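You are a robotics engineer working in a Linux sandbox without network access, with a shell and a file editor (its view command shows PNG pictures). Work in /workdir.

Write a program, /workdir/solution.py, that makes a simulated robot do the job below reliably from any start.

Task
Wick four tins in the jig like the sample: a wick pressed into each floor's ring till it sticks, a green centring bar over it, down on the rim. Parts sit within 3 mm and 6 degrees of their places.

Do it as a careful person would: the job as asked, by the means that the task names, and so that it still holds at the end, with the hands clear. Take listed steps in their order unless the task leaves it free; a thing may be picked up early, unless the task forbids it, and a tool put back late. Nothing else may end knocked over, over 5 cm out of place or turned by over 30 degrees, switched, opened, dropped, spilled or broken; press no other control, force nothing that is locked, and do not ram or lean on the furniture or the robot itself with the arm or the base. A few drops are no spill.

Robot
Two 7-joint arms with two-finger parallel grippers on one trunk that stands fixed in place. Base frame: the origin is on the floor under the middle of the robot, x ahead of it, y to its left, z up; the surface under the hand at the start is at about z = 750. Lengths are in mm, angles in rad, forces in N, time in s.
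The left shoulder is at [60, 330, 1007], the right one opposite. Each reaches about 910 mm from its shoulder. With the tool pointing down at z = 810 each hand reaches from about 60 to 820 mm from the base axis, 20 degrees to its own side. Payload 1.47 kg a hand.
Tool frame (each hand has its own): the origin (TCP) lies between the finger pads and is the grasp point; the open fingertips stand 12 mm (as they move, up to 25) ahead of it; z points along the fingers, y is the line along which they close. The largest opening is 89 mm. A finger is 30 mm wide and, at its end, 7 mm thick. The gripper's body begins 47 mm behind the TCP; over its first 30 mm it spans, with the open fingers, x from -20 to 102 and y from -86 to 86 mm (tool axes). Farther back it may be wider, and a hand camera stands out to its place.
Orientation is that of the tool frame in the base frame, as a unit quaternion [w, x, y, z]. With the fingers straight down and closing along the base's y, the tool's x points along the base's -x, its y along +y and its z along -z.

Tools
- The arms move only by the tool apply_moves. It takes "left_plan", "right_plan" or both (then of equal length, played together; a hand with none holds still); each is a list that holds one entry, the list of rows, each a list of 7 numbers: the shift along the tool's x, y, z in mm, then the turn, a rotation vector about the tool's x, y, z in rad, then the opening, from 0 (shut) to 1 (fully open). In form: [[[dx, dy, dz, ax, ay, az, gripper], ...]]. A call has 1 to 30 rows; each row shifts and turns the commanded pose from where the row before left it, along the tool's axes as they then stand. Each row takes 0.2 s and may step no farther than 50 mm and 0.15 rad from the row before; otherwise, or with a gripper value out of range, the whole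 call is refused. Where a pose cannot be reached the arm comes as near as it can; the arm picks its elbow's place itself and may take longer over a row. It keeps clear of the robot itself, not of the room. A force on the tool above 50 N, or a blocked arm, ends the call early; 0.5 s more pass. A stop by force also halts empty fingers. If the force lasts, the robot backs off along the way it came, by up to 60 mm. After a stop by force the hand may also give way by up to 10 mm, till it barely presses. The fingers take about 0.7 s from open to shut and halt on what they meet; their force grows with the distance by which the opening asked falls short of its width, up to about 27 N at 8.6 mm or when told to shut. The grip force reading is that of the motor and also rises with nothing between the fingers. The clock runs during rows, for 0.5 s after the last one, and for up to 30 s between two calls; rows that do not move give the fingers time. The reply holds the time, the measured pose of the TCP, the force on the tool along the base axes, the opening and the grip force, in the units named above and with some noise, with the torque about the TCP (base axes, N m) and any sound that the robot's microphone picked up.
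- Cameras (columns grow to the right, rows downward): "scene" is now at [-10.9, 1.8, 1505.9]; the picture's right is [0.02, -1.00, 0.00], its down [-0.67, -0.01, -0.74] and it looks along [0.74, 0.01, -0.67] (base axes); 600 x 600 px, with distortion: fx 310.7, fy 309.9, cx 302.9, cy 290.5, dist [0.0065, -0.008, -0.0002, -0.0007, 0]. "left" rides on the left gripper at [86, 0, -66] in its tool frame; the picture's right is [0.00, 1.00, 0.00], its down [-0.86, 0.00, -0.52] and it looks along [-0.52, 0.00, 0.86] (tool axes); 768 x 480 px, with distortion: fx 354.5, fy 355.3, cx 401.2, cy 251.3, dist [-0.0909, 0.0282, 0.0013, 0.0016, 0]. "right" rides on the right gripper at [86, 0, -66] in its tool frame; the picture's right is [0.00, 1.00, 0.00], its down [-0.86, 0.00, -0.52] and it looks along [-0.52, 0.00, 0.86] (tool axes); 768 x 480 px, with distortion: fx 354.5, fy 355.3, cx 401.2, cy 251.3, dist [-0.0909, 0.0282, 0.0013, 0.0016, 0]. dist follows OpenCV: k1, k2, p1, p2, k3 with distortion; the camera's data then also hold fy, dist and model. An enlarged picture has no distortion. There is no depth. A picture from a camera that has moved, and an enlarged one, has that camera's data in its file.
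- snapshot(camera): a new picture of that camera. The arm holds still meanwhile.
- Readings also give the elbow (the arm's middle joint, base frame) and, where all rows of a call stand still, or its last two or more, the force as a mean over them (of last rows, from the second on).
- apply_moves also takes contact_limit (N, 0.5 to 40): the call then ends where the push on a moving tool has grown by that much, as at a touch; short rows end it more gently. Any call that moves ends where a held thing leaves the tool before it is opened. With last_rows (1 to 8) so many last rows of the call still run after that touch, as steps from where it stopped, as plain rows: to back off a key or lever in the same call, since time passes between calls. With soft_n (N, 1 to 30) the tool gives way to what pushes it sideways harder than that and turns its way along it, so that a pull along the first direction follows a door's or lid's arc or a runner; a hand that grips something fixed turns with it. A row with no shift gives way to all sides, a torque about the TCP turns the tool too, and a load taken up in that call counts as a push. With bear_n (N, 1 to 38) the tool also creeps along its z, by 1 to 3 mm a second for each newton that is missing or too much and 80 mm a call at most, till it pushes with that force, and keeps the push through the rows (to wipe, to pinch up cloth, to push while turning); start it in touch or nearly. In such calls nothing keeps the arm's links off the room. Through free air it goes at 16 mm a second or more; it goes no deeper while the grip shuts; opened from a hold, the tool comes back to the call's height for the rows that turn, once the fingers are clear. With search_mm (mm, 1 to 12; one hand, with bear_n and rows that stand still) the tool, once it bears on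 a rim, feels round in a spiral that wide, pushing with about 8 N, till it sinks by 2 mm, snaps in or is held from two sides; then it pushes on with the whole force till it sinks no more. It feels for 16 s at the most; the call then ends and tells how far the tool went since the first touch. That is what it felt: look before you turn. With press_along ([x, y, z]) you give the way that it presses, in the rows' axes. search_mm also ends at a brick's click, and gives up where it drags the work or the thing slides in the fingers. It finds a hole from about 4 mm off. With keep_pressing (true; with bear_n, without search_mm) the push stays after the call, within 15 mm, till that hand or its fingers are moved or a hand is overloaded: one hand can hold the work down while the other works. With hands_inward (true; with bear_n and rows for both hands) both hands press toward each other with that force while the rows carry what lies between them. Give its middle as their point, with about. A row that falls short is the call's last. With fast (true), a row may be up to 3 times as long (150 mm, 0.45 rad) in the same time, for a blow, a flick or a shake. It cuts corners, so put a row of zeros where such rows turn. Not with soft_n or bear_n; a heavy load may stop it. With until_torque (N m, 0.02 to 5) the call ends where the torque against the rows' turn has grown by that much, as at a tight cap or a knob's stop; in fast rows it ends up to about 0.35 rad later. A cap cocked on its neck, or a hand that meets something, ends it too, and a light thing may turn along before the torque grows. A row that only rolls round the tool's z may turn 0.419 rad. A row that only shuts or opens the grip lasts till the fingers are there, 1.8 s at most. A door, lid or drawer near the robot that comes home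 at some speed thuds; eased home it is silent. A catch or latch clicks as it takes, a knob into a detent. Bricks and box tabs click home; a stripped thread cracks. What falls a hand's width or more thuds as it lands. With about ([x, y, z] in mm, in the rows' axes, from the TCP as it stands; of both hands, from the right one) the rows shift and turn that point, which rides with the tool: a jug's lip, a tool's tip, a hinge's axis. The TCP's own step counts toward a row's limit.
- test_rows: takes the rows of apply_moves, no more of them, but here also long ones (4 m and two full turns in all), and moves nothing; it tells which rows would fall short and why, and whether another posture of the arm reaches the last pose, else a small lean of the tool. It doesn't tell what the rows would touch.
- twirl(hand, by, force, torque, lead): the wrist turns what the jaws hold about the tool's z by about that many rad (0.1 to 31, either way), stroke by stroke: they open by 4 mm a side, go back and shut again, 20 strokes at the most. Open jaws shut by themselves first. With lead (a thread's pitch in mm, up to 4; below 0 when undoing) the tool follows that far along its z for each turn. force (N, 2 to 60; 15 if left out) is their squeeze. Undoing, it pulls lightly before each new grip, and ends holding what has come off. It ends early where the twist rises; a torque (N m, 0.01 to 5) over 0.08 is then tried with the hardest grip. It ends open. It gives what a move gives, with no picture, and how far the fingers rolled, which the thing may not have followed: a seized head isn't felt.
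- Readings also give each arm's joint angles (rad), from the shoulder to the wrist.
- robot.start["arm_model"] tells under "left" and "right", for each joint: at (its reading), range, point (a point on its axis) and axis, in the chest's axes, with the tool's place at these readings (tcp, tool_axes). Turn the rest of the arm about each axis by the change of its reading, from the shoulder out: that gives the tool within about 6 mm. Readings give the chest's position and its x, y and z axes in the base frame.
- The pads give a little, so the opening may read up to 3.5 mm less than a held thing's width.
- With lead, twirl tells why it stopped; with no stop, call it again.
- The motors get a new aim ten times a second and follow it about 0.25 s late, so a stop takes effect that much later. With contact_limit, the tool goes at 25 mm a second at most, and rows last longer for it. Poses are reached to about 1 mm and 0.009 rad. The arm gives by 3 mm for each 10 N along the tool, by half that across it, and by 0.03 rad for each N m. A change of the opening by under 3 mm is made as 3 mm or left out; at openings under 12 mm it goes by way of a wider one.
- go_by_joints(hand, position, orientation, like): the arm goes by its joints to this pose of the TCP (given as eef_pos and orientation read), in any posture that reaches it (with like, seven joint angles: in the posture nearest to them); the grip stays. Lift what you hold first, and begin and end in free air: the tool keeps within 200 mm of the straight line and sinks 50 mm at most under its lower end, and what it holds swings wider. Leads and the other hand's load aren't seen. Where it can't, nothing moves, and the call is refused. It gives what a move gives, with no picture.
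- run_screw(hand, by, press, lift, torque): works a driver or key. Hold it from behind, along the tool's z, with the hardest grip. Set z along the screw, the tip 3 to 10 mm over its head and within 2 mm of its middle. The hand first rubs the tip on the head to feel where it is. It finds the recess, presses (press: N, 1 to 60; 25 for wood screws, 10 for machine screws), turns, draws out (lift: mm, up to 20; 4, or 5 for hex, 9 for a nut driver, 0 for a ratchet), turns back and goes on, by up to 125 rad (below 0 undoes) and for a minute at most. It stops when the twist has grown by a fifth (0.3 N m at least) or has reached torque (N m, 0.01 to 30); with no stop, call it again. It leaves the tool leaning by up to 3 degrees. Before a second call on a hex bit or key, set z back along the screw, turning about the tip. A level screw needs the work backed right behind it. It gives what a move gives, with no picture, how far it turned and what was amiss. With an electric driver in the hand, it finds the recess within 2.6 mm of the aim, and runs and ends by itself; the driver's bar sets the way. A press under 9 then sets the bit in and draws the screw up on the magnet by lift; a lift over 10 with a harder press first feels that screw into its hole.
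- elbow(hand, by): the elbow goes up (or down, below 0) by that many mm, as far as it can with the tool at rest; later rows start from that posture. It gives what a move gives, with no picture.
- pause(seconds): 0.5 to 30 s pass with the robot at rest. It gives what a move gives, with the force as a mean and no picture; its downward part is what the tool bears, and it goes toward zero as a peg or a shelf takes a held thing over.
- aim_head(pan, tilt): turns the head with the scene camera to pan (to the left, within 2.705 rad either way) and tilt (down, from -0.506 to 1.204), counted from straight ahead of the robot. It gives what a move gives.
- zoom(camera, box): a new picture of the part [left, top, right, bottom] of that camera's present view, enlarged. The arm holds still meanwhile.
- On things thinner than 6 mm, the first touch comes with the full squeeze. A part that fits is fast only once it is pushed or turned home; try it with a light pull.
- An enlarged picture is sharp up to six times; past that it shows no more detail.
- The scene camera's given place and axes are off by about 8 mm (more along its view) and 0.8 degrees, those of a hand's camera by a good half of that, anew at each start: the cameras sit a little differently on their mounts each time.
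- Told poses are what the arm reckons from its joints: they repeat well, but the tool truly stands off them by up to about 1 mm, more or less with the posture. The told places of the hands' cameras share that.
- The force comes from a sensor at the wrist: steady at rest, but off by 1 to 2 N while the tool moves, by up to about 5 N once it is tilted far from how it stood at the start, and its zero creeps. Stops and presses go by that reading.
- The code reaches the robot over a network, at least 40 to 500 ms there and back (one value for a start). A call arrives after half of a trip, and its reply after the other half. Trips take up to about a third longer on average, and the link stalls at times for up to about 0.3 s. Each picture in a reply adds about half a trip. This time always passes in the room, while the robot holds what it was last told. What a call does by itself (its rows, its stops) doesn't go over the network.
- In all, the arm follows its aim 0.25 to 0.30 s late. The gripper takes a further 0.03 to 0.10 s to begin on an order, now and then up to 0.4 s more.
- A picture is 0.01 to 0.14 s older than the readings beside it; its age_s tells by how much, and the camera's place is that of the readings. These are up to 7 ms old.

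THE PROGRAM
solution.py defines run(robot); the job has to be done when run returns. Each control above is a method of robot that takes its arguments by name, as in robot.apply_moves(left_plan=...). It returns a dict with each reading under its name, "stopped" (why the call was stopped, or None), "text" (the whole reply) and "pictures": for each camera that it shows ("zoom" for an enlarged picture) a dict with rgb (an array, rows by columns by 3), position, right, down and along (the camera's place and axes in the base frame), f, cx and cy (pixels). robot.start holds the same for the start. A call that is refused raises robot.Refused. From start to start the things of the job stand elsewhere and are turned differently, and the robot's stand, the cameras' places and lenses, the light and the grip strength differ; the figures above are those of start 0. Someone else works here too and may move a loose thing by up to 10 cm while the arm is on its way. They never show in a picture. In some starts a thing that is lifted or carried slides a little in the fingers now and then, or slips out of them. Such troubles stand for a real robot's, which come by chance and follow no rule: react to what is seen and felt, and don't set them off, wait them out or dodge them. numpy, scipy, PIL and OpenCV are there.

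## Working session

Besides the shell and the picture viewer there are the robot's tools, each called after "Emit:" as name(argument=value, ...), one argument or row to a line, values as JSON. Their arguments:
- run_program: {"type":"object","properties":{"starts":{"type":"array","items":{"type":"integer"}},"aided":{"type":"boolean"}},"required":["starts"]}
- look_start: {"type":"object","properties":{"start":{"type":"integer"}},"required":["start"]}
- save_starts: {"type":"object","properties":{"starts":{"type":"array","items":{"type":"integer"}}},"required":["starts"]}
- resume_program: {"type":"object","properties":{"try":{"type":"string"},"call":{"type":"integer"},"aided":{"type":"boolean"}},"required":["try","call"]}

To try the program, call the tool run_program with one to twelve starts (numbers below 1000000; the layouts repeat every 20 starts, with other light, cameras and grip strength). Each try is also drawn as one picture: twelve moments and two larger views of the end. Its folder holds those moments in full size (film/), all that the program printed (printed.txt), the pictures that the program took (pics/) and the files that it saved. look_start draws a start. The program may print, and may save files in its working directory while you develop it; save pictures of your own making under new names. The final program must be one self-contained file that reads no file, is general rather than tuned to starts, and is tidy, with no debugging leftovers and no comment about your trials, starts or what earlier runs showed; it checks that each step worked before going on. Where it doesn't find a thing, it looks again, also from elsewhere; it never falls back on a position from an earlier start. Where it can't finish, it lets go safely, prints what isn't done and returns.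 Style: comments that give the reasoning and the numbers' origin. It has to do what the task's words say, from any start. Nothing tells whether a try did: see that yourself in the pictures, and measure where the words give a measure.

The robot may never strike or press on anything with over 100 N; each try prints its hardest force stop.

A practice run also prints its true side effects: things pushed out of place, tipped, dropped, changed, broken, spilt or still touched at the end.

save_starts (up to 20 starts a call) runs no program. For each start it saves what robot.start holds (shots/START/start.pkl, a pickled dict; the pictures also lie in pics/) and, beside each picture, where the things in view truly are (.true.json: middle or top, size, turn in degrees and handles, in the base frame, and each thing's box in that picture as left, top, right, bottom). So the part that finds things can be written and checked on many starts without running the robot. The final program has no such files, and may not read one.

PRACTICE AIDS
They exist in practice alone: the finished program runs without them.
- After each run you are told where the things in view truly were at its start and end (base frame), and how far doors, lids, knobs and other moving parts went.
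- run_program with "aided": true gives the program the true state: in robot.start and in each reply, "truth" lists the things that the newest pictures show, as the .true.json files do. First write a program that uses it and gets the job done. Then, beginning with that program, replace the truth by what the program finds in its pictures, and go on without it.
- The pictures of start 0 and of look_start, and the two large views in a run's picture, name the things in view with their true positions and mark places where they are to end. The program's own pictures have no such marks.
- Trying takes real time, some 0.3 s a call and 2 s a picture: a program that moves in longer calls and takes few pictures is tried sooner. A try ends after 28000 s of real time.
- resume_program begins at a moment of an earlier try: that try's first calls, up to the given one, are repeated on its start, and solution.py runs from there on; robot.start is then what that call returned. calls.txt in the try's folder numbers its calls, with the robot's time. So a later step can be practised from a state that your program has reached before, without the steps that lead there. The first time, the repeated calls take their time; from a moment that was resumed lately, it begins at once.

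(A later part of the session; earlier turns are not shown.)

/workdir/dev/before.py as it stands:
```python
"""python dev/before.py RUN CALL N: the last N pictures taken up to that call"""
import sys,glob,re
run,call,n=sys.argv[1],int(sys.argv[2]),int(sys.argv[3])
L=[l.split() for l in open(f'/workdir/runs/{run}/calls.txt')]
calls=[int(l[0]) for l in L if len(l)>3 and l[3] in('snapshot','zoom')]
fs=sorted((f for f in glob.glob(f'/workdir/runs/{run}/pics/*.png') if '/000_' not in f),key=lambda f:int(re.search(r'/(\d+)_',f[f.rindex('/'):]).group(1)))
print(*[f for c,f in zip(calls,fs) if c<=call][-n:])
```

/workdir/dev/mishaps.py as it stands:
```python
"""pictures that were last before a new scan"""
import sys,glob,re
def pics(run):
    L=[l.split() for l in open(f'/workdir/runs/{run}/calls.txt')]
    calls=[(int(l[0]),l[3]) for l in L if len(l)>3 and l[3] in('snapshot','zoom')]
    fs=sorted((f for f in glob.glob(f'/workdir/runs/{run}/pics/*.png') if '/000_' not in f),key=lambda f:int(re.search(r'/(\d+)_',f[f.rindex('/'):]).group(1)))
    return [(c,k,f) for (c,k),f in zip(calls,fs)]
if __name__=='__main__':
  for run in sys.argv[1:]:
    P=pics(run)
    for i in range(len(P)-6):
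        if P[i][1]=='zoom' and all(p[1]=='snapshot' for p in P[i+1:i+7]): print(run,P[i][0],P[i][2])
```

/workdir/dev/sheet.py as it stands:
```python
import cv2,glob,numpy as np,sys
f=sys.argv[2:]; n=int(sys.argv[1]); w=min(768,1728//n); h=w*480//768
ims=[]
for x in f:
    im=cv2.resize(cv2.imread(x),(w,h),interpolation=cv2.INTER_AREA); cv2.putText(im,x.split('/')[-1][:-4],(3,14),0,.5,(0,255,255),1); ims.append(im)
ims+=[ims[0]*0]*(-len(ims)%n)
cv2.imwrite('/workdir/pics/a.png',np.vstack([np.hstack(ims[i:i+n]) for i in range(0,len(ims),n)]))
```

Emit:
run_program(
  starts=[4000,4102,4203,4304,4406,4507,4608,4709,4810,4912,5014,5115],
)

```text
start 4000: the program ran to its end; ended at 856 s after 761 calls; force stops 0; side effects: none; picture: runs/081_start4000/film.png
truly, at the start (base frame, mm): wicking jig middle [640.0, 64.0, 761.0], turned 88.0 degrees; candle tin middle [636.0, 417.0, 771.0], turned 94.0 degrees; tabbed wick middle [645.0, -91.0, 796.0], turned -88.0 degrees; centring bar middle [461.0, -145.0, 758.0], turned 171.0 degrees; candle tin middle [478.0, 111.0, 771.0], turned 57.0 degrees; tabbed wick middle [647.0, -129.0, 796.0], turned -88.0 degrees; centring bar middle [472.0, -35.0, 758.0], turned -126.0 degrees; candle tin middle [517.0, 328.0, 771.0], turned 172.0 degrees; tabbed wick middle [648.0, -167.0, 796.0], turned -88.0 degrees; centring bar middle [564.0, -127.0, 758.0], turned 89.0 degrees; candle tin middle [504.0, 221.0, 771.0], turned -168.0 degrees; tabbed wick middle [649.0, -205.0, 796.0], turned -88.0 degrees; centring bar middle [565.0, -260.0, 758.0], turned 82.0 degrees; wick plate middle [644.0, -148.0, 754.0], turned -88.0 degrees; sample board middle [809.0, 207.0, 793.0], turned -99.0 degrees
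truly, at the end (base frame, mm): wicking jig middle [639.0, 64.0, 761.0], turned 88.0 degrees; candle tin middle [688.0, 110.0, 783.0], turned 72.0 degrees; tabbed wick middle [688.0, 110.0, 803.0], turned -60.0 degrees; centring bar middle [685.0, 14.0, 806.0], turned -92.0 degrees; candle tin middle [589.0, 18.0, 783.0], turned 51.0 degrees; centring bar middle [688.0, 110.0, 806.0], turned -92.0 degrees; candle tin middle [593.0, 114.0, 783.0], turned 151.0 degrees; tabbed wick middle [685.0, 15.0, 803.0], turned -61.0 degrees; centring bar middle [593.0, 114.0, 806.0], turned 88.0 degrees; candle tin middle [684.0, 14.0, 783.0], turned 177.0 degrees; tabbed wick middle [590.0, 18.0, 803.0], turned -52.0 degrees; centring bar middle [590.0, 18.0, 806.0], turned 88.0 degrees; wick plate middle [644.0, -146.0, 754.0], turned -88.0 degrees; metal sheet middle [829.0, -188.0, 751.0], turned -93.0 degrees; candle jar middle [889.0, -101.0, 798.0], turned -20.0 degrees
truly, parts that move: spray button slides from 0 (shut) to 4 (open) mm: -0 at the start, -0 to -0 on the way, -0 at the end
Looking again: the tin is not in its pocket.
All four tins are wicked.

start 4102: the program ran to its end; ended at 831 s after 620 calls; force stops 0; side effects: none; picture: runs/081_start4102/film.png
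truly, at the start (base frame, mm): wicking jig middle [572.0, 201.0, 761.0], turned -92.0 degrees; candle tin middle [584.0, 506.0, 771.0], turned -136.0 degrees; tabbed wick middle [690.0, -3.0, 796.0], turned -96.0 degrees; centring bar middle [598.0, -72.0, 758.0], turned 97.0 degrees; candle tin middle [610.0, 391.0, 771.0], turned -38.0 degrees; tabbed wick middle [687.0, -41.0, 796.0], turned -96.0 degrees; centring bar middle [513.0, -78.0, 758.0], turned 25.0 degrees; candle tin middle [495.0, 359.0, 771.0], turned -10.0 degrees; tabbed wick middle [683.0, -78.0, 796.0], turned -96.0 degrees; centring bar middle [468.0, 32.0, 758.0], turned -94.0 degrees; candle tin middle [696.0, 530.0, 771.0], turned 116.0 degrees; tabbed wick middle [679.0, -116.0, 796.0], turned -96.0 degrees; centring bar middle [555.0, 9.0, 758.0], turned -8.0 degrees; wick plate middle [682.0, -59.0, 754.0], turned -96.0 degrees
truly, at the end (base frame, mm): wicking jig middle [572.0, 201.0, 761.0], turned -91.0 degrees; candle tin middle [525.0, 249.0, 783.0], turned -167.0 degrees; centring bar middle [523.0, 154.0, 806.0], turned 89.0 degrees; candle tin middle [618.0, 152.0, 783.0], turned -61.0 degrees; centring bar middle [617.0, 153.0, 806.0], turned 87.0 degrees; candle tin middle [523.0, 155.0, 783.0], turned -28.0 degrees; tabbed wick middle [617.0, 152.0, 803.0], turned -70.0 degrees; centring bar middle [620.0, 247.0, 806.0], turned -92.0 degrees; candle tin middle [620.0, 247.0, 783.0], turned 99.0 degrees; tabbed wick middle [523.0, 154.0, 803.0], turned -55.0 degrees; centring bar middle [525.0, 250.0, 806.0], turned 89.0 degrees; wick plate middle [682.0, -58.0, 754.0], turned -96.0 degrees; metal sheet middle [879.0, -88.0, 751.0], turned -93.0 degrees; candle jar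 middle [939.0, -1.0, 798.0], turned -20.0 degrees
All four tins are wicked.

start 4203: the program ran to its end; ended at 716 s after 641 calls; force stops 0; side effects: none; picture: runs/081_start4203/film.png
truly, at the start (base frame, mm): wicking jig middle [547.0, 176.0, 761.0], turned -171.0 degrees; candle tin middle [445.0, 450.0, 771.0], turned 117.0 degrees; tabbed wick middle [641.0, -16.0, 796.0], turned -101.0 degrees; centring bar middle [491.0, -153.0, 758.0], turned 164.0 degrees; candle tin middle [542.0, 371.0, 771.0], turned 81.0 degrees; tabbed wick middle [634.0, -54.0, 796.0], turned -101.0 degrees; centring bar middle [498.0, 8.0, 758.0], turned -31.0 degrees; candle tin middle [642.0, 371.0, 771.0], turned -83.0 degrees; tabbed wick middle [626.0, -91.0, 796.0], turned -101.0 degrees; centring bar middle [531.0, -80.0, 758.0], turned 127.0 degrees; candle tin middle [472.0, 561.0, 771.0], turned -47.0 degrees; tabbed wick middle [619.0, -128.0, 796.0], turned -101.0 degrees; centring bar middle [448.0, -79.0, 758.0], turned -85.0 degrees; wick plate middle [627.0, -72.0, 754.0], turned -101.0 degrees; sample board middle [777.0, 237.0, 793.0], turned -86.0 degrees
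truly, at the end (base frame, mm): wicking jig middle [547.0, 176.0, 761.0], turned -171.0 degrees; candle tin middle [600.0, 136.0, 783.0], turned 80.0 degrees; centring bar middle [507.0, 121.0, 806.0], turned -81.0 degrees; candle tin middle [508.0, 121.0, 783.0], turned 54.0 degrees; centring bar middle [586.0, 232.0, 806.0], turned -81.0 degrees; candle tin middle [492.0, 215.0, 783.0], turned -34.0 degrees; tabbed wick middle [600.0, 136.0, 803.0], turned -119.0 degrees; centring bar middle [600.0, 137.0, 806.0], turned 99.0 degrees; candle tin middle [586.0, 231.0, 783.0], turned -87.0 degrees; tabbed wick middle [508.0, 121.0, 803.0], turned -88.0 degrees; centring bar middle [493.0, 215.0, 806.0], turned -83.0 degrees; wick plate middle [627.0, -71.0, 754.0], turned -100.0 degrees; metal sheet middle [829.0, -88.0, 751.0], turned -93.0 degrees; candle jar middle [889.0, -1.0, 798.0], turned -20.0 degrees
All four tins are wicked.

start 4304: the program ran to its end; ended at 755 s after 695 calls; force stops 0; side effects: none; picture: runs/081_start4304/film.png
truly, at the start (base frame, mm): wicking jig middle [465.0, 240.0, 761.0], turned -90.0 degrees; candle tin middle [443.0, 452.0, 771.0], turned -40.0 degrees; tabbed wick middle [499.0, 36.0, 796.0], turned -95.0 degrees; centring bar middle [391.0, -28.0, 758.0], turned -113.0 degrees; candle tin middle [413.0, 560.0, 771.0], turned -32.0 degrees; tabbed wick middle [496.0, -2.0, 796.0], turned -95.0 degrees; centring bar middle [374.0, 430.0, 758.0], turned 94.0 degrees; candle tin middle [382.0, 85.0, 771.0], turned 125.0 degrees; tabbed wick middle [493.0, -39.0, 796.0], turned -95.0 degrees; centring bar middle [318.0, 232.0, 758.0], turned -55.0 degrees; candle tin middle [310.0, 433.0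, 771.0], turned -98.0 degrees; tabbed wick middle [490.0, -77.0, 796.0], turned -95.0 degrees; centring bar middle [292.0, -55.0, 758.0], turned -70.0 degrees; wick plate middle [492.0, -20.0, 754.0], turned -95.0 degrees; metal sheet middle [679.0, -38.0, 751.0], turned -93.0 degrees; sample board middle [626.0, 349.0, 793.0], turned -84.0 degrees
truly, at the end (base frame, mm): wicking jig middle [464.0, 239.0, 761.0], turned -90.0 degrees; candle tin middle [417.0, 287.0, 783.0], turned -54.0 degrees; tabbed wick middle [511.0, 286.0, 803.0], turned -127.0 degrees; centring bar middle [510.0, 192.0, 806.0], turned -89.0 degrees; candle tin middle [511.0, 286.0, 783.0], turned -66.0 degrees; centring bar middle [417.0, 288.0, 806.0], turned 90.0 degrees; candle tin middle [416.0, 193.0, 783.0], turned 144.0 degrees; tabbed wick middle [511.0, 191.0, 803.0], turned -137.0 degrees; centring bar middle [512.0, 286.0, 806.0], turned -90.0 degrees; candle tin middle [511.0, 191.0, 783.0], turned -118.0 degrees; tabbed wick middle [416.0, 192.0, 803.0], turned -68.0 degrees; centring bar middle [417.0, 193.0, 806.0], turned -90.0 degrees; wick plate middle [490.0, -20.0, 754.0], turned -95.0 degrees; metal sheet middle [679.0, -38.0, 751.0], turned -93.0 degrees; candle jar middle [739.0, 49.0, 798.0], turned -20.0 degrees; scent strip middle [831.0, -198.0, 750.0], turned 21.0 degrees
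truly, parts that move: spray button slides from 0 (shut) to 4 (open) mm: -0 at the start, -0 to -0 on the way, -0 at the end
Looking again: the tin is not between the fingers.
All four tins are wicked.

start 4406: the program ran to its end; ended at 906 s after 604 calls; force stops 0; side effects: none; picture: runs/081_start4406/film.png
truly, at the start (base frame, mm): wicking jig middle [665.0, 240.0, 761.0], turned -90.0 degrees; candle tin middle [582.0, 431.0, 771.0], turned -105.0 degrees; tabbed wick middle [642.0, 82.0, 796.0], turned -84.0 degrees; centring bar middle [549.0, 58.0, 758.0], turned -168.0 degrees; candle tin middle [587.0, 566.0, 771.0], turned -35.0 degrees; tabbed wick middle [645.0, 44.0, 796.0], turned -84.0 degrees; centring bar middle [510.0, 302.0, 758.0], turned -27.0 degrees; candle tin middle [688.0, 396.0, 771.0], turned 67.0 degrees; tabbed wick middle [649.0, 7.0, 796.0], turned -84.0 degrees; centring bar middle [537.0, -58.0, 758.0], turned -55.0 degrees; candle tin middle [492.0, 418.0, 771.0], turned -22.0 degrees; tabbed wick middle [653.0, -31.0, 796.0], turned -84.0 degrees; centring bar middle [508.0, 209.0, 758.0], turned 16.0 degrees; wick plate middle [644.0, 25.0, 754.0], turned -84.0 degrees
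truly, at the end (base frame, mm): wicking jig middle [665.0, 240.0, 761.0], turned -90.0 degrees; candle tin middle [712.0, 193.0, 783.0], turned -133.0 degrees; centring bar middle [712.0, 193.0, 806.0], turned -90.0 degrees; candle tin middle [712.0, 288.0, 783.0], turned -58.0 degrees; centring bar middle [713.0, 288.0, 806.0], turned -89.0 degrees; candle tin middle [617.0, 287.0, 783.0], turned 64.0 degrees; tabbed wick middle [712.0, 193.0, 803.0], turned -141.0 degrees; centring bar middle [616.0, 193.0, 806.0], turned -90.0 degrees; candle tin middle [617.0, 192.0, 783.0], turned -53.0 degrees; tabbed wick middle [616.0, 192.0, 803.0], turned -66.0 degrees; centring bar middle [617.0, 288.0, 806.0], turned 90.0 degrees; wick plate middle [644.0, 25.0, 754.0], turned -84.0 degrees; metal sheet middle [879.0, -38.0, 751.0], turned -93.0 degrees; candle jar middle [939.0, 49.0, 798.0], turned -20.0 degrees; scent strip middle [1031.0, -198.0, 750.0], turned 21.0 degrees; scent strip middle [1024.0, -239.0, 750.0], turned 8.0 degrees
All four tins are wicked.

start 4507: the program ran to its end; ended at 682 s after 622 calls; force stops 0; side effects: none; picture: runs/081_start4507/film.png
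truly, at the start (base frame, mm): wicking jig middle [515.0, 190.0, 761.0], turned -90.0 degrees; candle tin middle [381.0, 429.0, 771.0], turned 126.0 degrees; tabbed wick middle [537.0, 44.0, 796.0], turned -91.0 degrees; centring bar middle [465.0, -24.0, 758.0], turned 69.0 degrees; candle tin middle [537.0, 534.0, 771.0], turned -173.0 degrees; tabbed wick middle [537.0, 6.0, 796.0], turned -91.0 degrees; centring bar middle [387.0, -159.0, 758.0], turned 129.0 degrees; candle tin middle [358.0, 232.0, 771.0], turned -127.0 degrees; tabbed wick middle [536.0, -32.0, 796.0], turned -91.0 degrees; centring bar middle [430.0, 59.0, 758.0], turned 171.0 degrees; candle tin middle [532.0, 340.0, 771.0], turned -94.0 degrees; tabbed wick middle [535.0, -70.0, 796.0], turned -91.0 degrees; centring bar middle [463.0, -134.0, 758.0], turned -97.0 degrees; wick plate middle [533.0, -13.0, 754.0], turned -91.0 degrees; sample board middle [692.0, 283.0, 793.0], turned -74.0 degrees
truly, at the end (base frame, mm): wicking jig middle [515.0, 190.0, 761.0], turned -90.0 degrees; candle tin middle [467.0, 237.0, 783.0], turned 98.0 degrees; tabbed wick middle [562.0, 238.0, 803.0], turned -139.0 degrees; centring bar middle [467.0, 237.0, 806.0], turned 91.0 degrees; candle tin middle [562.0, 238.0, 783.0], turned 147.0 degrees; centring bar middle [467.0, 143.0, 806.0], turned 90.0 degrees; candle tin middle [467.0, 143.0, 783.0], turned -142.0 degrees; tabbed wick middle [563.0, 142.0, 803.0], turned -138.0 degrees; centring bar middle [562.0, 238.0, 806.0], turned -88.0 degrees; candle tin middle [562.0, 142.0, 783.0], turned -113.0 degrees; tabbed wick middle [467.0, 143.0, 803.0], turned -88.0 degrees; centring bar middle [563.0, 143.0, 806.0], turned -89.0 degrees;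 wick plate middle [534.0, -13.0, 754.0], turned -91.0 degrees; metal sheet middle [729.0, -88.0, 751.0], turned -93.0 degrees; candle jar middle [789.0, -1.0, 798.0], turned -20.0 degrees; scent strip middle [881.0, -248.0, 750.0], turned 21.0 degrees
truly, parts that move: spray button slides from 0 (shut) to 4 (open) mm: -0 at the start, -0 to -0 on the way, -0 at the end
All four tins are wicked.

start 4608: the program ran to its end; ended at 802 s after 650 calls; force stops 0; side effects: none; picture: runs/081_start4608/film.png
truly, at the start (base frame, mm): wicking jig middle [515.0, 140.0, 761.0], turned -90.0 degrees; candle tin middle [451.0, 335.0, 771.0], turned -80.0 degrees; tabbed wick middle [540.0, -62.0, 796.0], turned -86.0 degrees; centring bar middle [363.0, 99.0, 758.0], turned -92.0 degrees; candle tin middle [378.0, 424.0, 771.0], turned 66.0 degrees; tabbed wick middle [542.0, -100.0, 796.0], turned -86.0 degrees; centring bar middle [456.0, -44.0, 758.0], turned 77.0 degrees; candle tin middle [483.0, 466.0, 771.0], turned -9.0 degrees; tabbed wick middle [545.0, -138.0, 796.0], turned -86.0 degrees; centring bar middle [368.0, -83.0, 758.0], turned -66.0 degrees; candle tin middle [365.0, 229.0, 771.0], turned 23.0 degrees; tabbed wick middle [548.0, -176.0, 796.0], turned -86.0 degrees; centring bar middle [462.0, -198.0, 758.0], turned -71.0 degrees; wick plate middle [541.0, -119.0, 754.0], turned -86.0 degrees; metal sheet middle [729.0, -138.0, 751.0], turned -93.0 degrees
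truly, at the end (base frame, mm): wicking jig middle [515.0, 140.0, 761.0], turned -90.0 degrees; candle tin middle [561.0, 92.0, 783.0], turned -114.0 degrees; tabbed wick middle [562.0, 188.0, 803.0], turned -132.0 degrees; centring bar middle [562.0, 188.0, 806.0], turned -90.0 degrees; candle tin middle [467.0, 188.0, 783.0], turned 37.0 degrees; centring bar middle [466.0, 188.0, 806.0], turned 89.0 degrees; candle tin middle [562.0, 188.0, 783.0], turned -39.0 degrees; tabbed wick middle [561.0, 91.0, 803.0], turned -158.0 degrees; centring bar middle [562.0, 92.0, 806.0], turned -90.0 degrees; candle tin middle [467.0, 93.0, 783.0], turned 9.0 degrees; tabbed wick middle [466.0, 92.0, 803.0], turned -69.0 degrees; centring bar middle [465.0, 92.0, 806.0], turned -91.0 degrees; wick plate middle [540.0, -119.0, 754.0], turned -86.0 degrees; metal sheet middle [729.0, -138.0, 751.0], turned -93.0 degrees; candle jar middle [789.0, -51.0, 798.0], turned -20.0 degrees; sample board middle [695.0, 156.0, 793.0], turned -88.0 degrees
truly, parts that move: spray button slides from 0 (shut) to 4 (open) mm: -0 at the start, -0 to -0 on the way, -0 at the end
All four tins are wicked.

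start 4709: the program ran to its end; ended at 1174 s after 934 calls; force stops 0; side effects: none; picture: runs/081_start4709/film.png
truly, at the start (base frame, mm): wicking jig middle [569.0, 148.0, 761.0], turned 171.0 degrees; candle tin middle [566.0, 308.0, 771.0], turned -92.0 degrees; tabbed wick middle [675.0, -19.0, 796.0], turned -88.0 degrees; centring bar middle [570.0, -31.0, 758.0], turned 105.0 degrees; candle tin middle [545.0, 412.0, 771.0], turned -118.0 degrees; tabbed wick middle [676.0, -57.0, 796.0], turned -88.0 degrees; centring bar middle [596.0, -129.0, 758.0], turned 127.0 degrees; candle tin middle [673.0, 344.0, 771.0], turned 138.0 degrees; tabbed wick middle [677.0, -95.0, 796.0], turned -88.0 degrees; centring bar middle [526.0, -155.0, 758.0], turned -68.0 degrees; candle tin middle [647.0, 483.0, 771.0], turned 18.0 degrees; tabbed wick middle [678.0, -133.0, 796.0], turned -88.0 degrees; centring bar middle [660.0, -196.0, 758.0], turned -172.0 degrees; wick plate middle [673.0, -76.0, 754.0], turned -88.0 degrees
truly, at the end (base frame, mm): wicking jig middle [569.0, 148.0, 761.0], turned 171.0 degrees; candle tin middle [514.0, 108.0, 783.0], turned -113.0 degrees; tabbed wick middle [624.0, 187.0, 803.0], turned -35.0 degrees; centring bar middle [624.0, 187.0, 806.0], turned 81.0 degrees; candle tin middle [608.0, 93.0, 783.0], turned -156.0 degrees; centring bar middle [529.0, 202.0, 806.0], turned 80.0 degrees; candle tin middle [529.0, 202.0, 783.0], turned 154.0 degrees; tabbed wick middle [608.0, 93.0, 803.0], turned -53.0 degrees; centring bar middle [608.0, 94.0, 806.0], turned -98.0 degrees; candle tin middle [623.0, 188.0, 783.0], turned -5.0 degrees; tabbed wick middle [515.0, 108.0, 803.0], turned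 7.0 degrees; centring bar middle [515.0, 108.0, 806.0], turned 80.0 degrees; wick plate middle [673.0, -76.0, 754.0], turned -88.0 degrees; metal sheet middle [879.0, -138.0, 751.0], turned -93.0 degrees
truly, parts that move: spray button slides from 0 (shut) to 4 (open) mm: -0 at the start, -0 to -0 on the way, -0 at the end
Looking again: the left arm stopped in row 6 (left hand): the held thing left the tool.
Looking again: the left arm stopped in row 7 (left hand): the held thing left the tool.
Looking again: the left arm stopped in row 5 (left hand): the held thing left the tool.
All four tins are wicked.

start 4810: the program ran to its end; ended at 828 s after 623 calls; force stops 0; side effects: none; picture: runs/081_start4810/film.png
truly, at the start (base frame, mm): wicking jig middle [663.0, 172.0, 761.0], turned -90.0 degrees; candle tin middle [509.0, 311.0, 771.0], turned 92.0 degrees; tabbed wick middle [690.0, -58.0, 796.0], turned -87.0 degrees; centring bar middle [590.0, -11.0, 758.0], turned -54.0 degrees; candle tin middle [637.0, 472.0, 771.0], turned 149.0 degrees; tabbed wick middle [692.0, -96.0, 796.0], turned -87.0 degrees; centring bar middle [531.0, -88.0, 758.0], turned 17.0 degrees; candle tin middle [510.0, 30.0, 771.0], turned 172.0 degrees; tabbed wick middle [693.0, -134.0, 796.0], turned -87.0 degrees; centring bar middle [537.0, -211.0, 758.0], turned 176.0 degrees; candle tin middle [500.0, 187.0, 771.0], turned -25.0 degrees; tabbed wick middle [695.0, -172.0, 796.0], turned -87.0 degrees; centring bar middle [686.0, -259.0, 758.0], turned 16.0 degrees; wick plate middle [690.0, -116.0, 754.0], turned -87.0 degrees
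truly, at the end (base frame, mm): wicking jig middle [663.0, 172.0, 761.0], turned -90.0 degrees; candle tin middle [711.0, 124.0, 783.0], turned 84.0 degrees; tabbed wick middle [710.0, 219.0, 803.0], turned -57.0 degrees; centring bar middle [711.0, 219.0, 806.0], turned -91.0 degrees; candle tin middle [710.0, 220.0, 783.0], turned 119.0 degrees; centring bar middle [614.0, 220.0, 806.0], turned 90.0 degrees; candle tin middle [615.0, 219.0, 783.0], turned -167.0 degrees; tabbed wick middle [710.0, 123.0, 803.0], turned -42.0 degrees; centring bar middle [710.0, 124.0, 806.0], turned -89.0 degrees; candle tin middle [616.0, 123.0, 783.0], turned -24.0 degrees; tabbed wick middle [615.0, 123.0, 803.0], turned -37.0 degrees; centring bar middle [616.0, 123.0, 806.0], turned -90.0 degrees; wick plate middle [689.0, -116.0, 754.0], turned -88.0 degrees; metal sheet middle [879.0, -188.0, 751.0], turned -93.0 degrees; candle jar middle [939.0, -101.0, 798.0], turned -20.0 degrees; sample board middle [870.0, 143.0, 793.0], turned -90.0 degrees
All four tins are wicked.

start 4912: the program ran to its end; ended at 685 s after 622 calls; force stops 0; side effects: none; picture: runs/081_start4912/film.png
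truly, at the start (base frame, mm): wicking jig middle [565.0, 190.0, 761.0], turned -90.0 degrees; candle tin middle [406.0, 382.0, 771.0], turned 55.0 degrees; tabbed wick middle [537.0, -29.0, 796.0], turned -117.0 degrees; centring bar middle [387.0, 76.0, 758.0], turned 58.0 degrees; candle tin middle [516.0, 495.0, 771.0], turned 4.0 degrees; tabbed wick middle [520.0, -63.0, 796.0], turned -117.0 degrees; centring bar middle [399.0, 228.0, 758.0], turned -63.0 degrees; candle tin middle [572.0, 361.0, 771.0], turned 144.0 degrees; tabbed wick middle [503.0, -97.0, 796.0], turned -117.0 degrees; centring bar middle [498.0, 53.0, 758.0], turned 27.0 degrees; candle tin middle [420.0, 521.0, 771.0], turned -68.0 degrees; tabbed wick middle [486.0, -131.0, 796.0], turned -117.0 degrees; centring bar middle [412.0, -149.0, 758.0], turned -85.0 degrees; wick plate middle [508.0, -79.0, 754.0], turned -117.0 degrees; metal sheet middle [779.0, -88.0, 751.0], turned -93.0 degrees; sample board middle [751.0, 256.0, 793.0], turned -78.0 degrees
truly, at the end (base frame, mm): wicking jig middle [565.0, 190.0, 761.0], turned -90.0 degrees; candle tin middle [517.0, 142.0, 783.0], turned 36.0 degrees; tabbed wick middle [612.0, 237.0, 803.0], turned -146.0 degrees; centring bar middle [612.0, 142.0, 806.0], turned 89.0 degrees; candle tin middle [517.0, 238.0, 783.0], turned -35.0 degrees; centring bar middle [613.0, 236.0, 806.0], turned -91.0 degrees; candle tin middle [612.0, 143.0, 783.0], turned 126.0 degrees; tabbed wick middle [612.0, 143.0, 803.0], turned -145.0 degrees; centring bar middle [517.0, 238.0, 806.0], turned 90.0 degrees; candle tin middle [613.0, 237.0, 783.0], turned -109.0 degrees; tabbed wick middle [517.0, 142.0, 803.0], turned -88.0 degrees; centring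 bar middle [516.0, 143.0, 806.0], turned -90.0 degrees; wick plate middle [509.0, -79.0, 754.0], turned -117.0 degrees; metal sheet middle [779.0, -88.0, 751.0], turned -93.0 degrees; candle jar middle [839.0, -1.0, 798.0], turned -20.0 degrees; scent strip middle [924.0, -288.0, 750.0], turned 8.0 degrees
All four tins are wicked.

start 5014: the program ran to its end; ended at 695 s after 630 calls; force stops 0; side effects: none; picture: runs/081_start5014/film.png
truly, at the start (base frame, mm): wicking jig middle [515.0, 140.0, 761.0], turned -90.0 degrees; candle tin middle [539.0, 349.0, 771.0], turned 141.0 degrees; tabbed wick middle [488.0, 1.0, 796.0], turned -76.0 degrees; centring bar middle [335.0, 20.0, 758.0], turned 40.0 degrees; candle tin middle [362.0, 157.0, 771.0], turned 0.0 degrees; tabbed wick middle [498.0, -36.0, 796.0], turned -76.0 degrees; centring bar middle [382.0, -44.0, 758.0], turned -11.0 degrees; candle tin middle [496.0, 503.0, 771.0], turned -163.0 degrees; tabbed wick middle [507.0, -73.0, 796.0], turned -76.0 degrees; centring bar middle [400.0, -117.0, 758.0], turned 3.0 degrees; candle tin middle [393.0, 307.0, 771.0], turned -145.0 degrees; tabbed wick middle [516.0, -110.0, 796.0], turned -76.0 degrees; centring bar middle [520.0, -184.0, 758.0], turned -28.0 degrees; wick plate middle [499.0, -55.0, 754.0], turned -76.0 degrees; sample board middle [686.0, 155.0, 793.0], turned -95.0 degrees; metal sheet middle [729.0, -138.0, 751.0], turned -93.0 degrees
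truly, at the end (base frame, mm): wicking jig middle [515.0, 140.0, 761.0], turned -90.0 degrees; candle tin middle [467.0, 188.0, 783.0], turned 121.0 degrees; centring bar middle [562.0, 188.0, 806.0], turned 89.0 degrees; candle tin middle [467.0, 92.0, 783.0], turned -4.0 degrees; centring bar middle [468.0, 188.0, 806.0], turned 89.0 degrees; candle tin middle [561.0, 188.0, 783.0], turned 157.0 degrees; tabbed wick middle [562.0, 93.0, 803.0], turned -127.0 degrees; centring bar middle [562.0, 93.0, 806.0], turned 89.0 degrees; candle tin middle [562.0, 93.0, 783.0], turned -171.0 degrees; tabbed wick middle [466.0, 92.0, 803.0], turned -51.0 degrees; centring bar middle [467.0, 91.0, 806.0], turned 89.0 degrees; wick plate middle [499.0, -55.0, 754.0], turned -76.0 degrees; metal sheet middle [729.0, -138.0, 751.0], turned -93.0 degrees; candle jar middle [789.0, -51.0, 798.0], turned -20.0 degrees; sample board middle [686.0, 155.0, 793.0], turned -95.0 degrees; scent strip middle [874.0, -338.0, 750.0], turned 8.0 degrees
truly, parts that move: spray button slides from 0 (shut) to 4 (open) mm: -0 at the start, -0 to -0 on the way, -0 at the end
All four tins are wicked.

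start 5115: the program ran to its end; ended at 812 s after 715 calls; force stops 0; side effects: none; picture: runs/081_start5115/film.png
truly, at the start (base frame, mm): wicking jig middle [513.0, 103.0, 761.0], turned 179.0 degrees; candle tin middle [445.0, 389.0, 771.0], turned 75.0 degrees; tabbed wick middle [590.0, -61.0, 796.0], turned -89.0 degrees; centring bar middle [472.0, -18.0, 758.0], turned 5.0 degrees; candle tin middle [500.0, 263.0, 771.0], turned -27.0 degrees; tabbed wick middle [591.0, -99.0, 796.0], turned -89.0 degrees; centring bar middle [446.0, -105.0, 758.0], turned 172.0 degrees; candle tin middle [555.0, 368.0, 771.0], turned -28.0 degrees; tabbed wick middle [591.0, -137.0, 796.0], turned -89.0 degrees; centring bar middle [523.0, -128.0, 758.0], turned -108.0 degrees; candle tin middle [553.0, 558.0, 771.0], turned -102.0 degrees; tabbed wick middle [592.0, -175.0, 796.0], turned -89.0 degrees; centring bar middle [419.0, -175.0, 758.0], turned 172.0 degrees; sample board middle [718.0, 172.0, 793.0], turned -101.0 degrees; wick plate middle [588.0, -118.0, 754.0], turned -89.0 degrees
truly, at the end (base frame, mm): wicking jig middle [512.0, 103.0, 761.0], turned 179.0 degrees; candle tin middle [558.0, 55.0, 783.0], turned 39.0 degrees; centring bar middle [560.0, 150.0, 806.0], turned 92.0 degrees; candle tin middle [463.0, 56.0, 783.0], turned -53.0 degrees; centring bar middle [465.0, 150.0, 806.0], turned -90.0 degrees; candle tin middle [464.0, 151.0, 783.0], turned -47.0 degrees; tabbed wick middle [558.0, 55.0, 803.0], turned -75.0 degrees; centring bar middle [559.0, 55.0, 806.0], turned -91.0 degrees; candle tin middle [559.0, 150.0, 783.0], turned -141.0 degrees; tabbed wick middle [463.0, 56.0, 803.0], turned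 -74.0 degrees; centring bar middle [463.0, 56.0, 806.0], turned -91.0 degrees; wick plate middle [588.0, -117.0, 754.0], turned -89.0 degrees; metal sheet middle [779.0, -138.0, 751.0], turned -93.0 degrees; candle jar middle [839.0, -51.0, 798.0], turned -20.0 degrees
truly, parts that move: spray button slides from 0 (shut) to 4 (open) mm: -0 at the start, -0 to -0 on the way, -0 at the end
All four tins are wicked.
```

```bash
cd /workdir; cat dev/ends.py; python dev/ends.py /tmp/e1.png 081_start4000 081_start4102 081_start4203 081_start4304 081_start4406 081_start4507; python dev/ends.py /tmp/e2.png 081_start4608 081_start4709 081_start4810 081_start4912 081_start5014 081_start5115; python dev/mishaps.py 081_start4000 081_start4304 081_start4709
```

```text
"""python dev/ends.py OUT RUN...: the last close-up of each pocket, per run, plus the last view from above"""
import sys,glob,json,re,numpy as np,cv2
rows=[]
for run in sys.argv[2:]:
    fs=sorted(glob.glob(f'/workdir/runs/{run}/pics/*.json'),key=lambda f:int(re.search(r'/(\d+)_',f[f.rindex('/'):]).group(1)))
    zs=[f for f in fs if 'zoom' in f and 952<json.load(open(f))['position'][2]<968][-8:]
    tiles=[]
    for f in zs[1::2]:
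        im=cv2.imread(f[:-5]+'.png'); h,w=im.shape[:2]; im=im[:,(w-h)//2:(w+h)//2]; tiles.append(cv2.resize(im,(300,300),interpolation=cv2.INTER_AREA))
    row=np.hstack(tiles); cv2.putText(row,run,(4,16),0,.55,(0,255,255),2); rows.append(row)
cv2.imwrite(sys.argv[1],np.vstack(rows))
081_start4000 433 /workdir/runs/081_start4000/pics/473_zoom.png
081_start4000 603 /workdir/runs/081_start4000/pics/649_zoom.png
081_start4000 731 /workdir/runs/081_start4000/pics/781_zoom.png
081_start4304 107 /workdir/runs/081_start4304/pics/125_zoom.png
081_start4304 517 /workdir/runs/081_start4304/pics/559_zoom.png
081_start4304 665 /workdir/runs/081_start4304/pics/711_zoom.png
081_start4709 184 /workdir/runs/081_start4709/pics/210_zoom.png
081_start4709 349 /workdir/runs/081_start4709/pics/385_zoom.png
081_start4709 427 /workdir/runs/081_start4709/pics/467_zoom.png
081_start4709 506 /workdir/runs/081_start4709/pics/550_zoom.png
081_start4709 655 /workdir/runs/081_start4709/pics/703_zoom.png
081_start4709 832 /workdir/runs/081_start4709/pics/884_zoom.png
081_start4709 904 /workdir/runs/081_start4709/pics/957_zoom.png
```

View /tmp/e1.png

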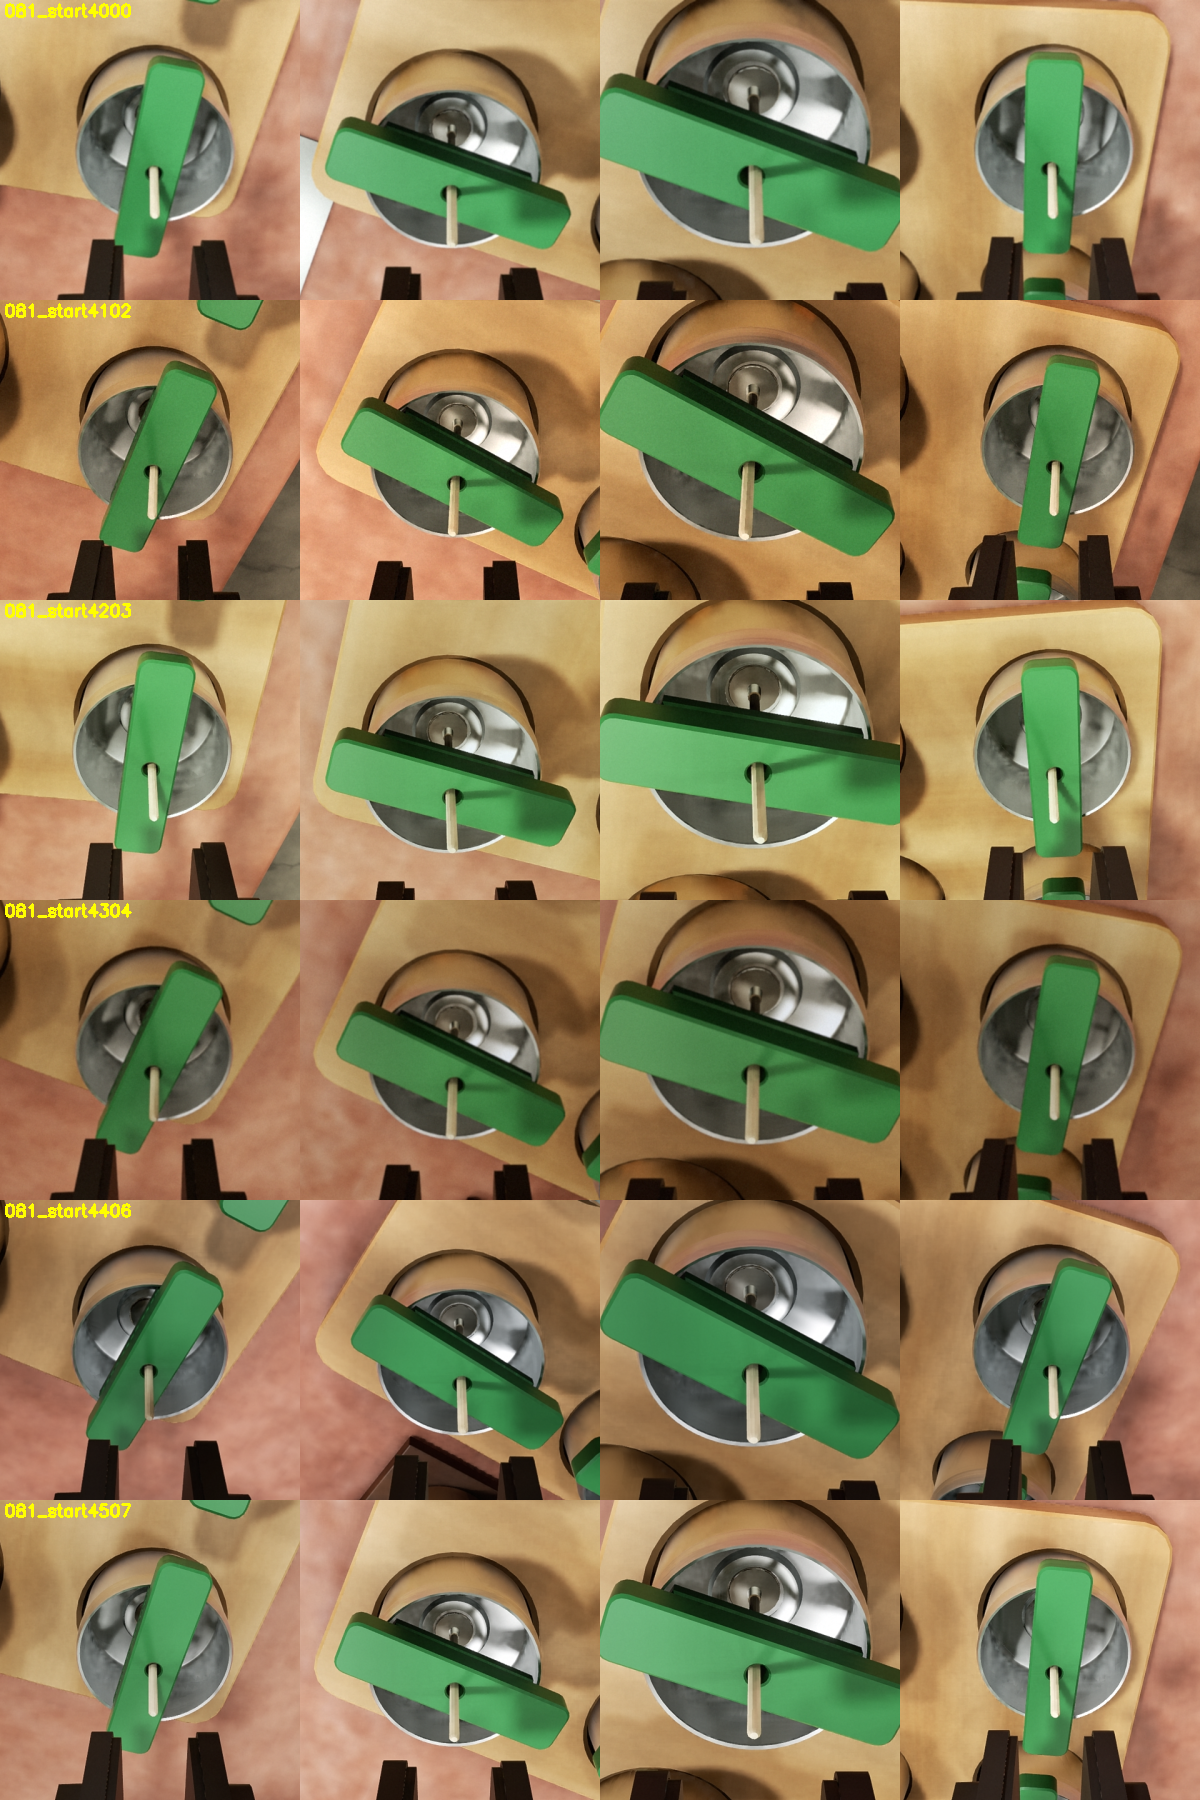

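View /tmp/e2.png

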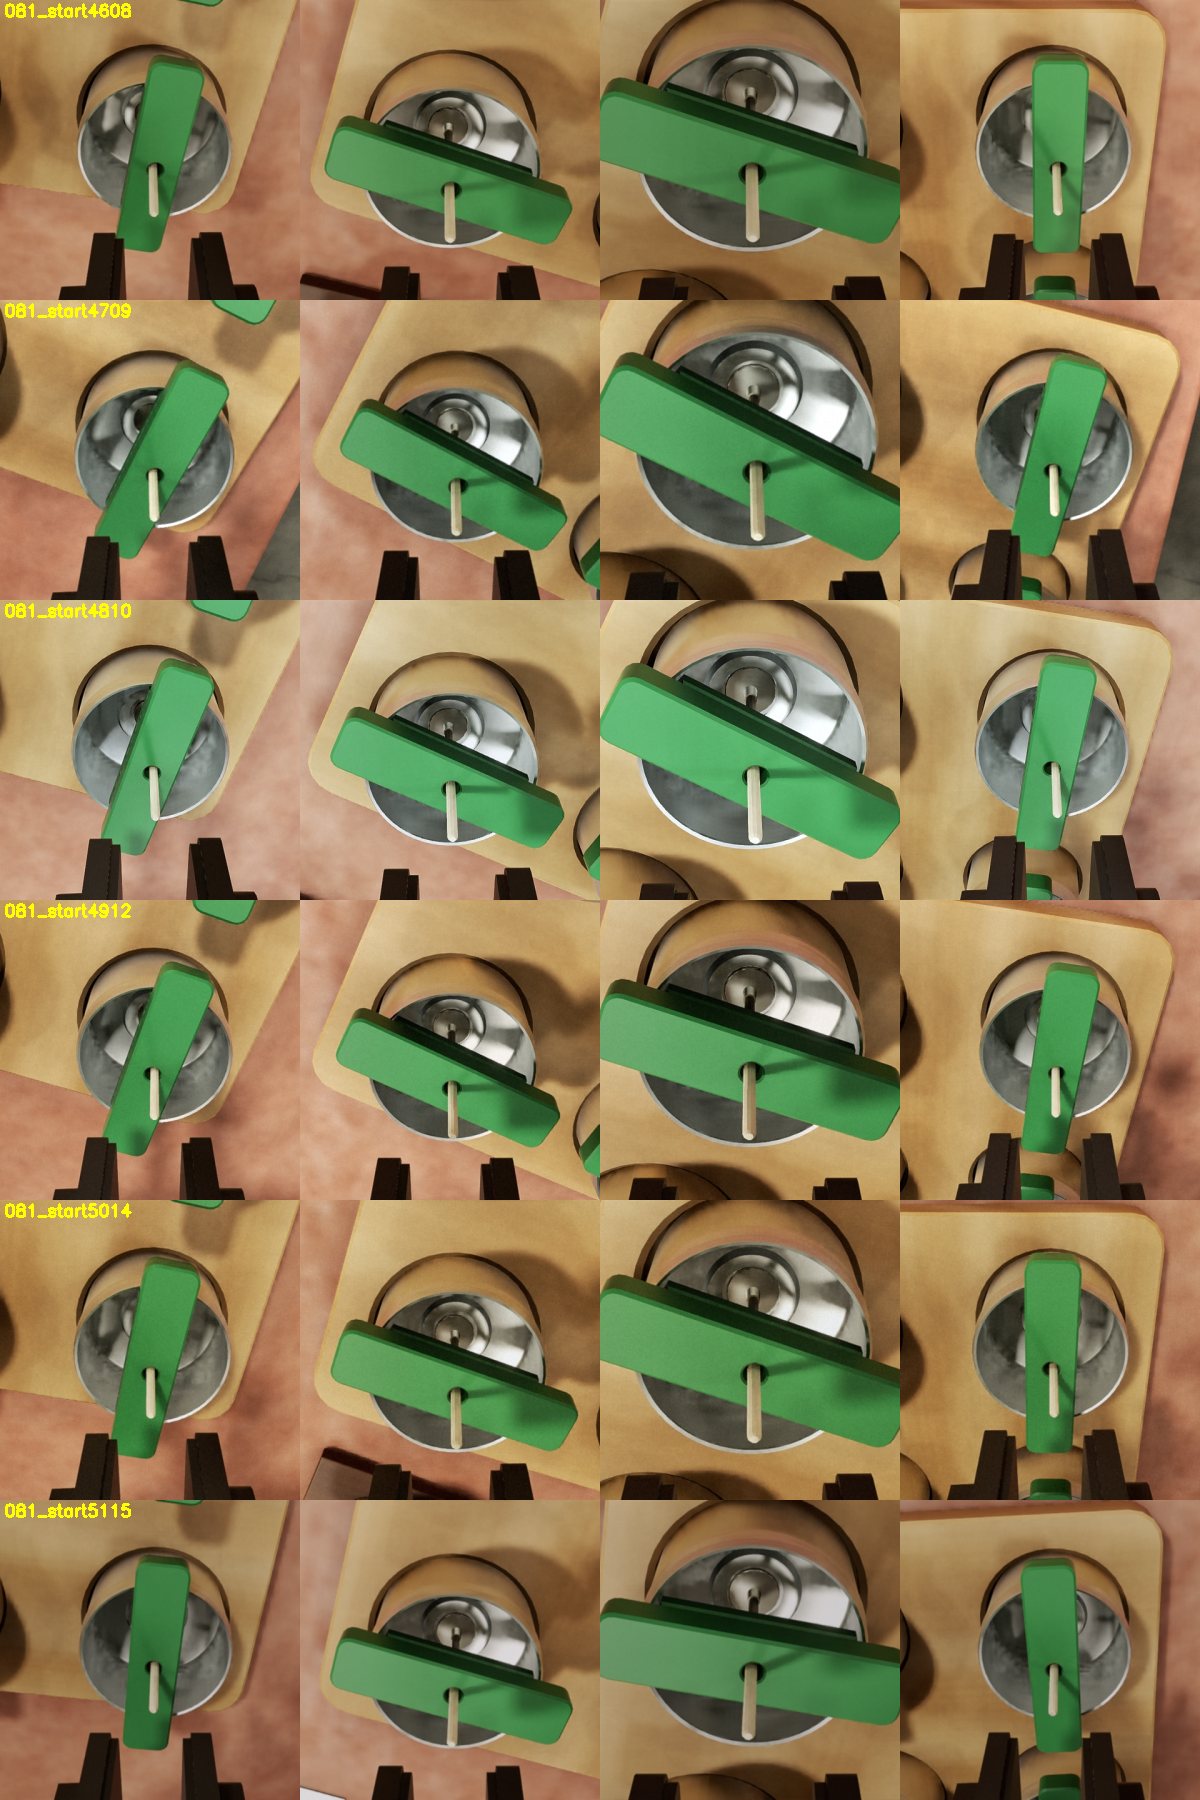

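```bash
cd /workdir; R=runs/081_start; python dev/sheet.py 3 $(python dev/before.py 081_start4000 433 3) $(python dev/before.py 081_start4304 107 2) ${R}4709/pics/210_zoom.png ${R}4709/pics/385_zoom.png ${R}4709/pics/467_zoom.png ${R}4709/pics/550_zoom.png ${R}4709/pics/703_zoom.png ${R}4709/pics/884_zoom.png; grep -n -i "left the tool\|stopped" ${R}4709/calls.txt | head
```

```text
(no output)
```

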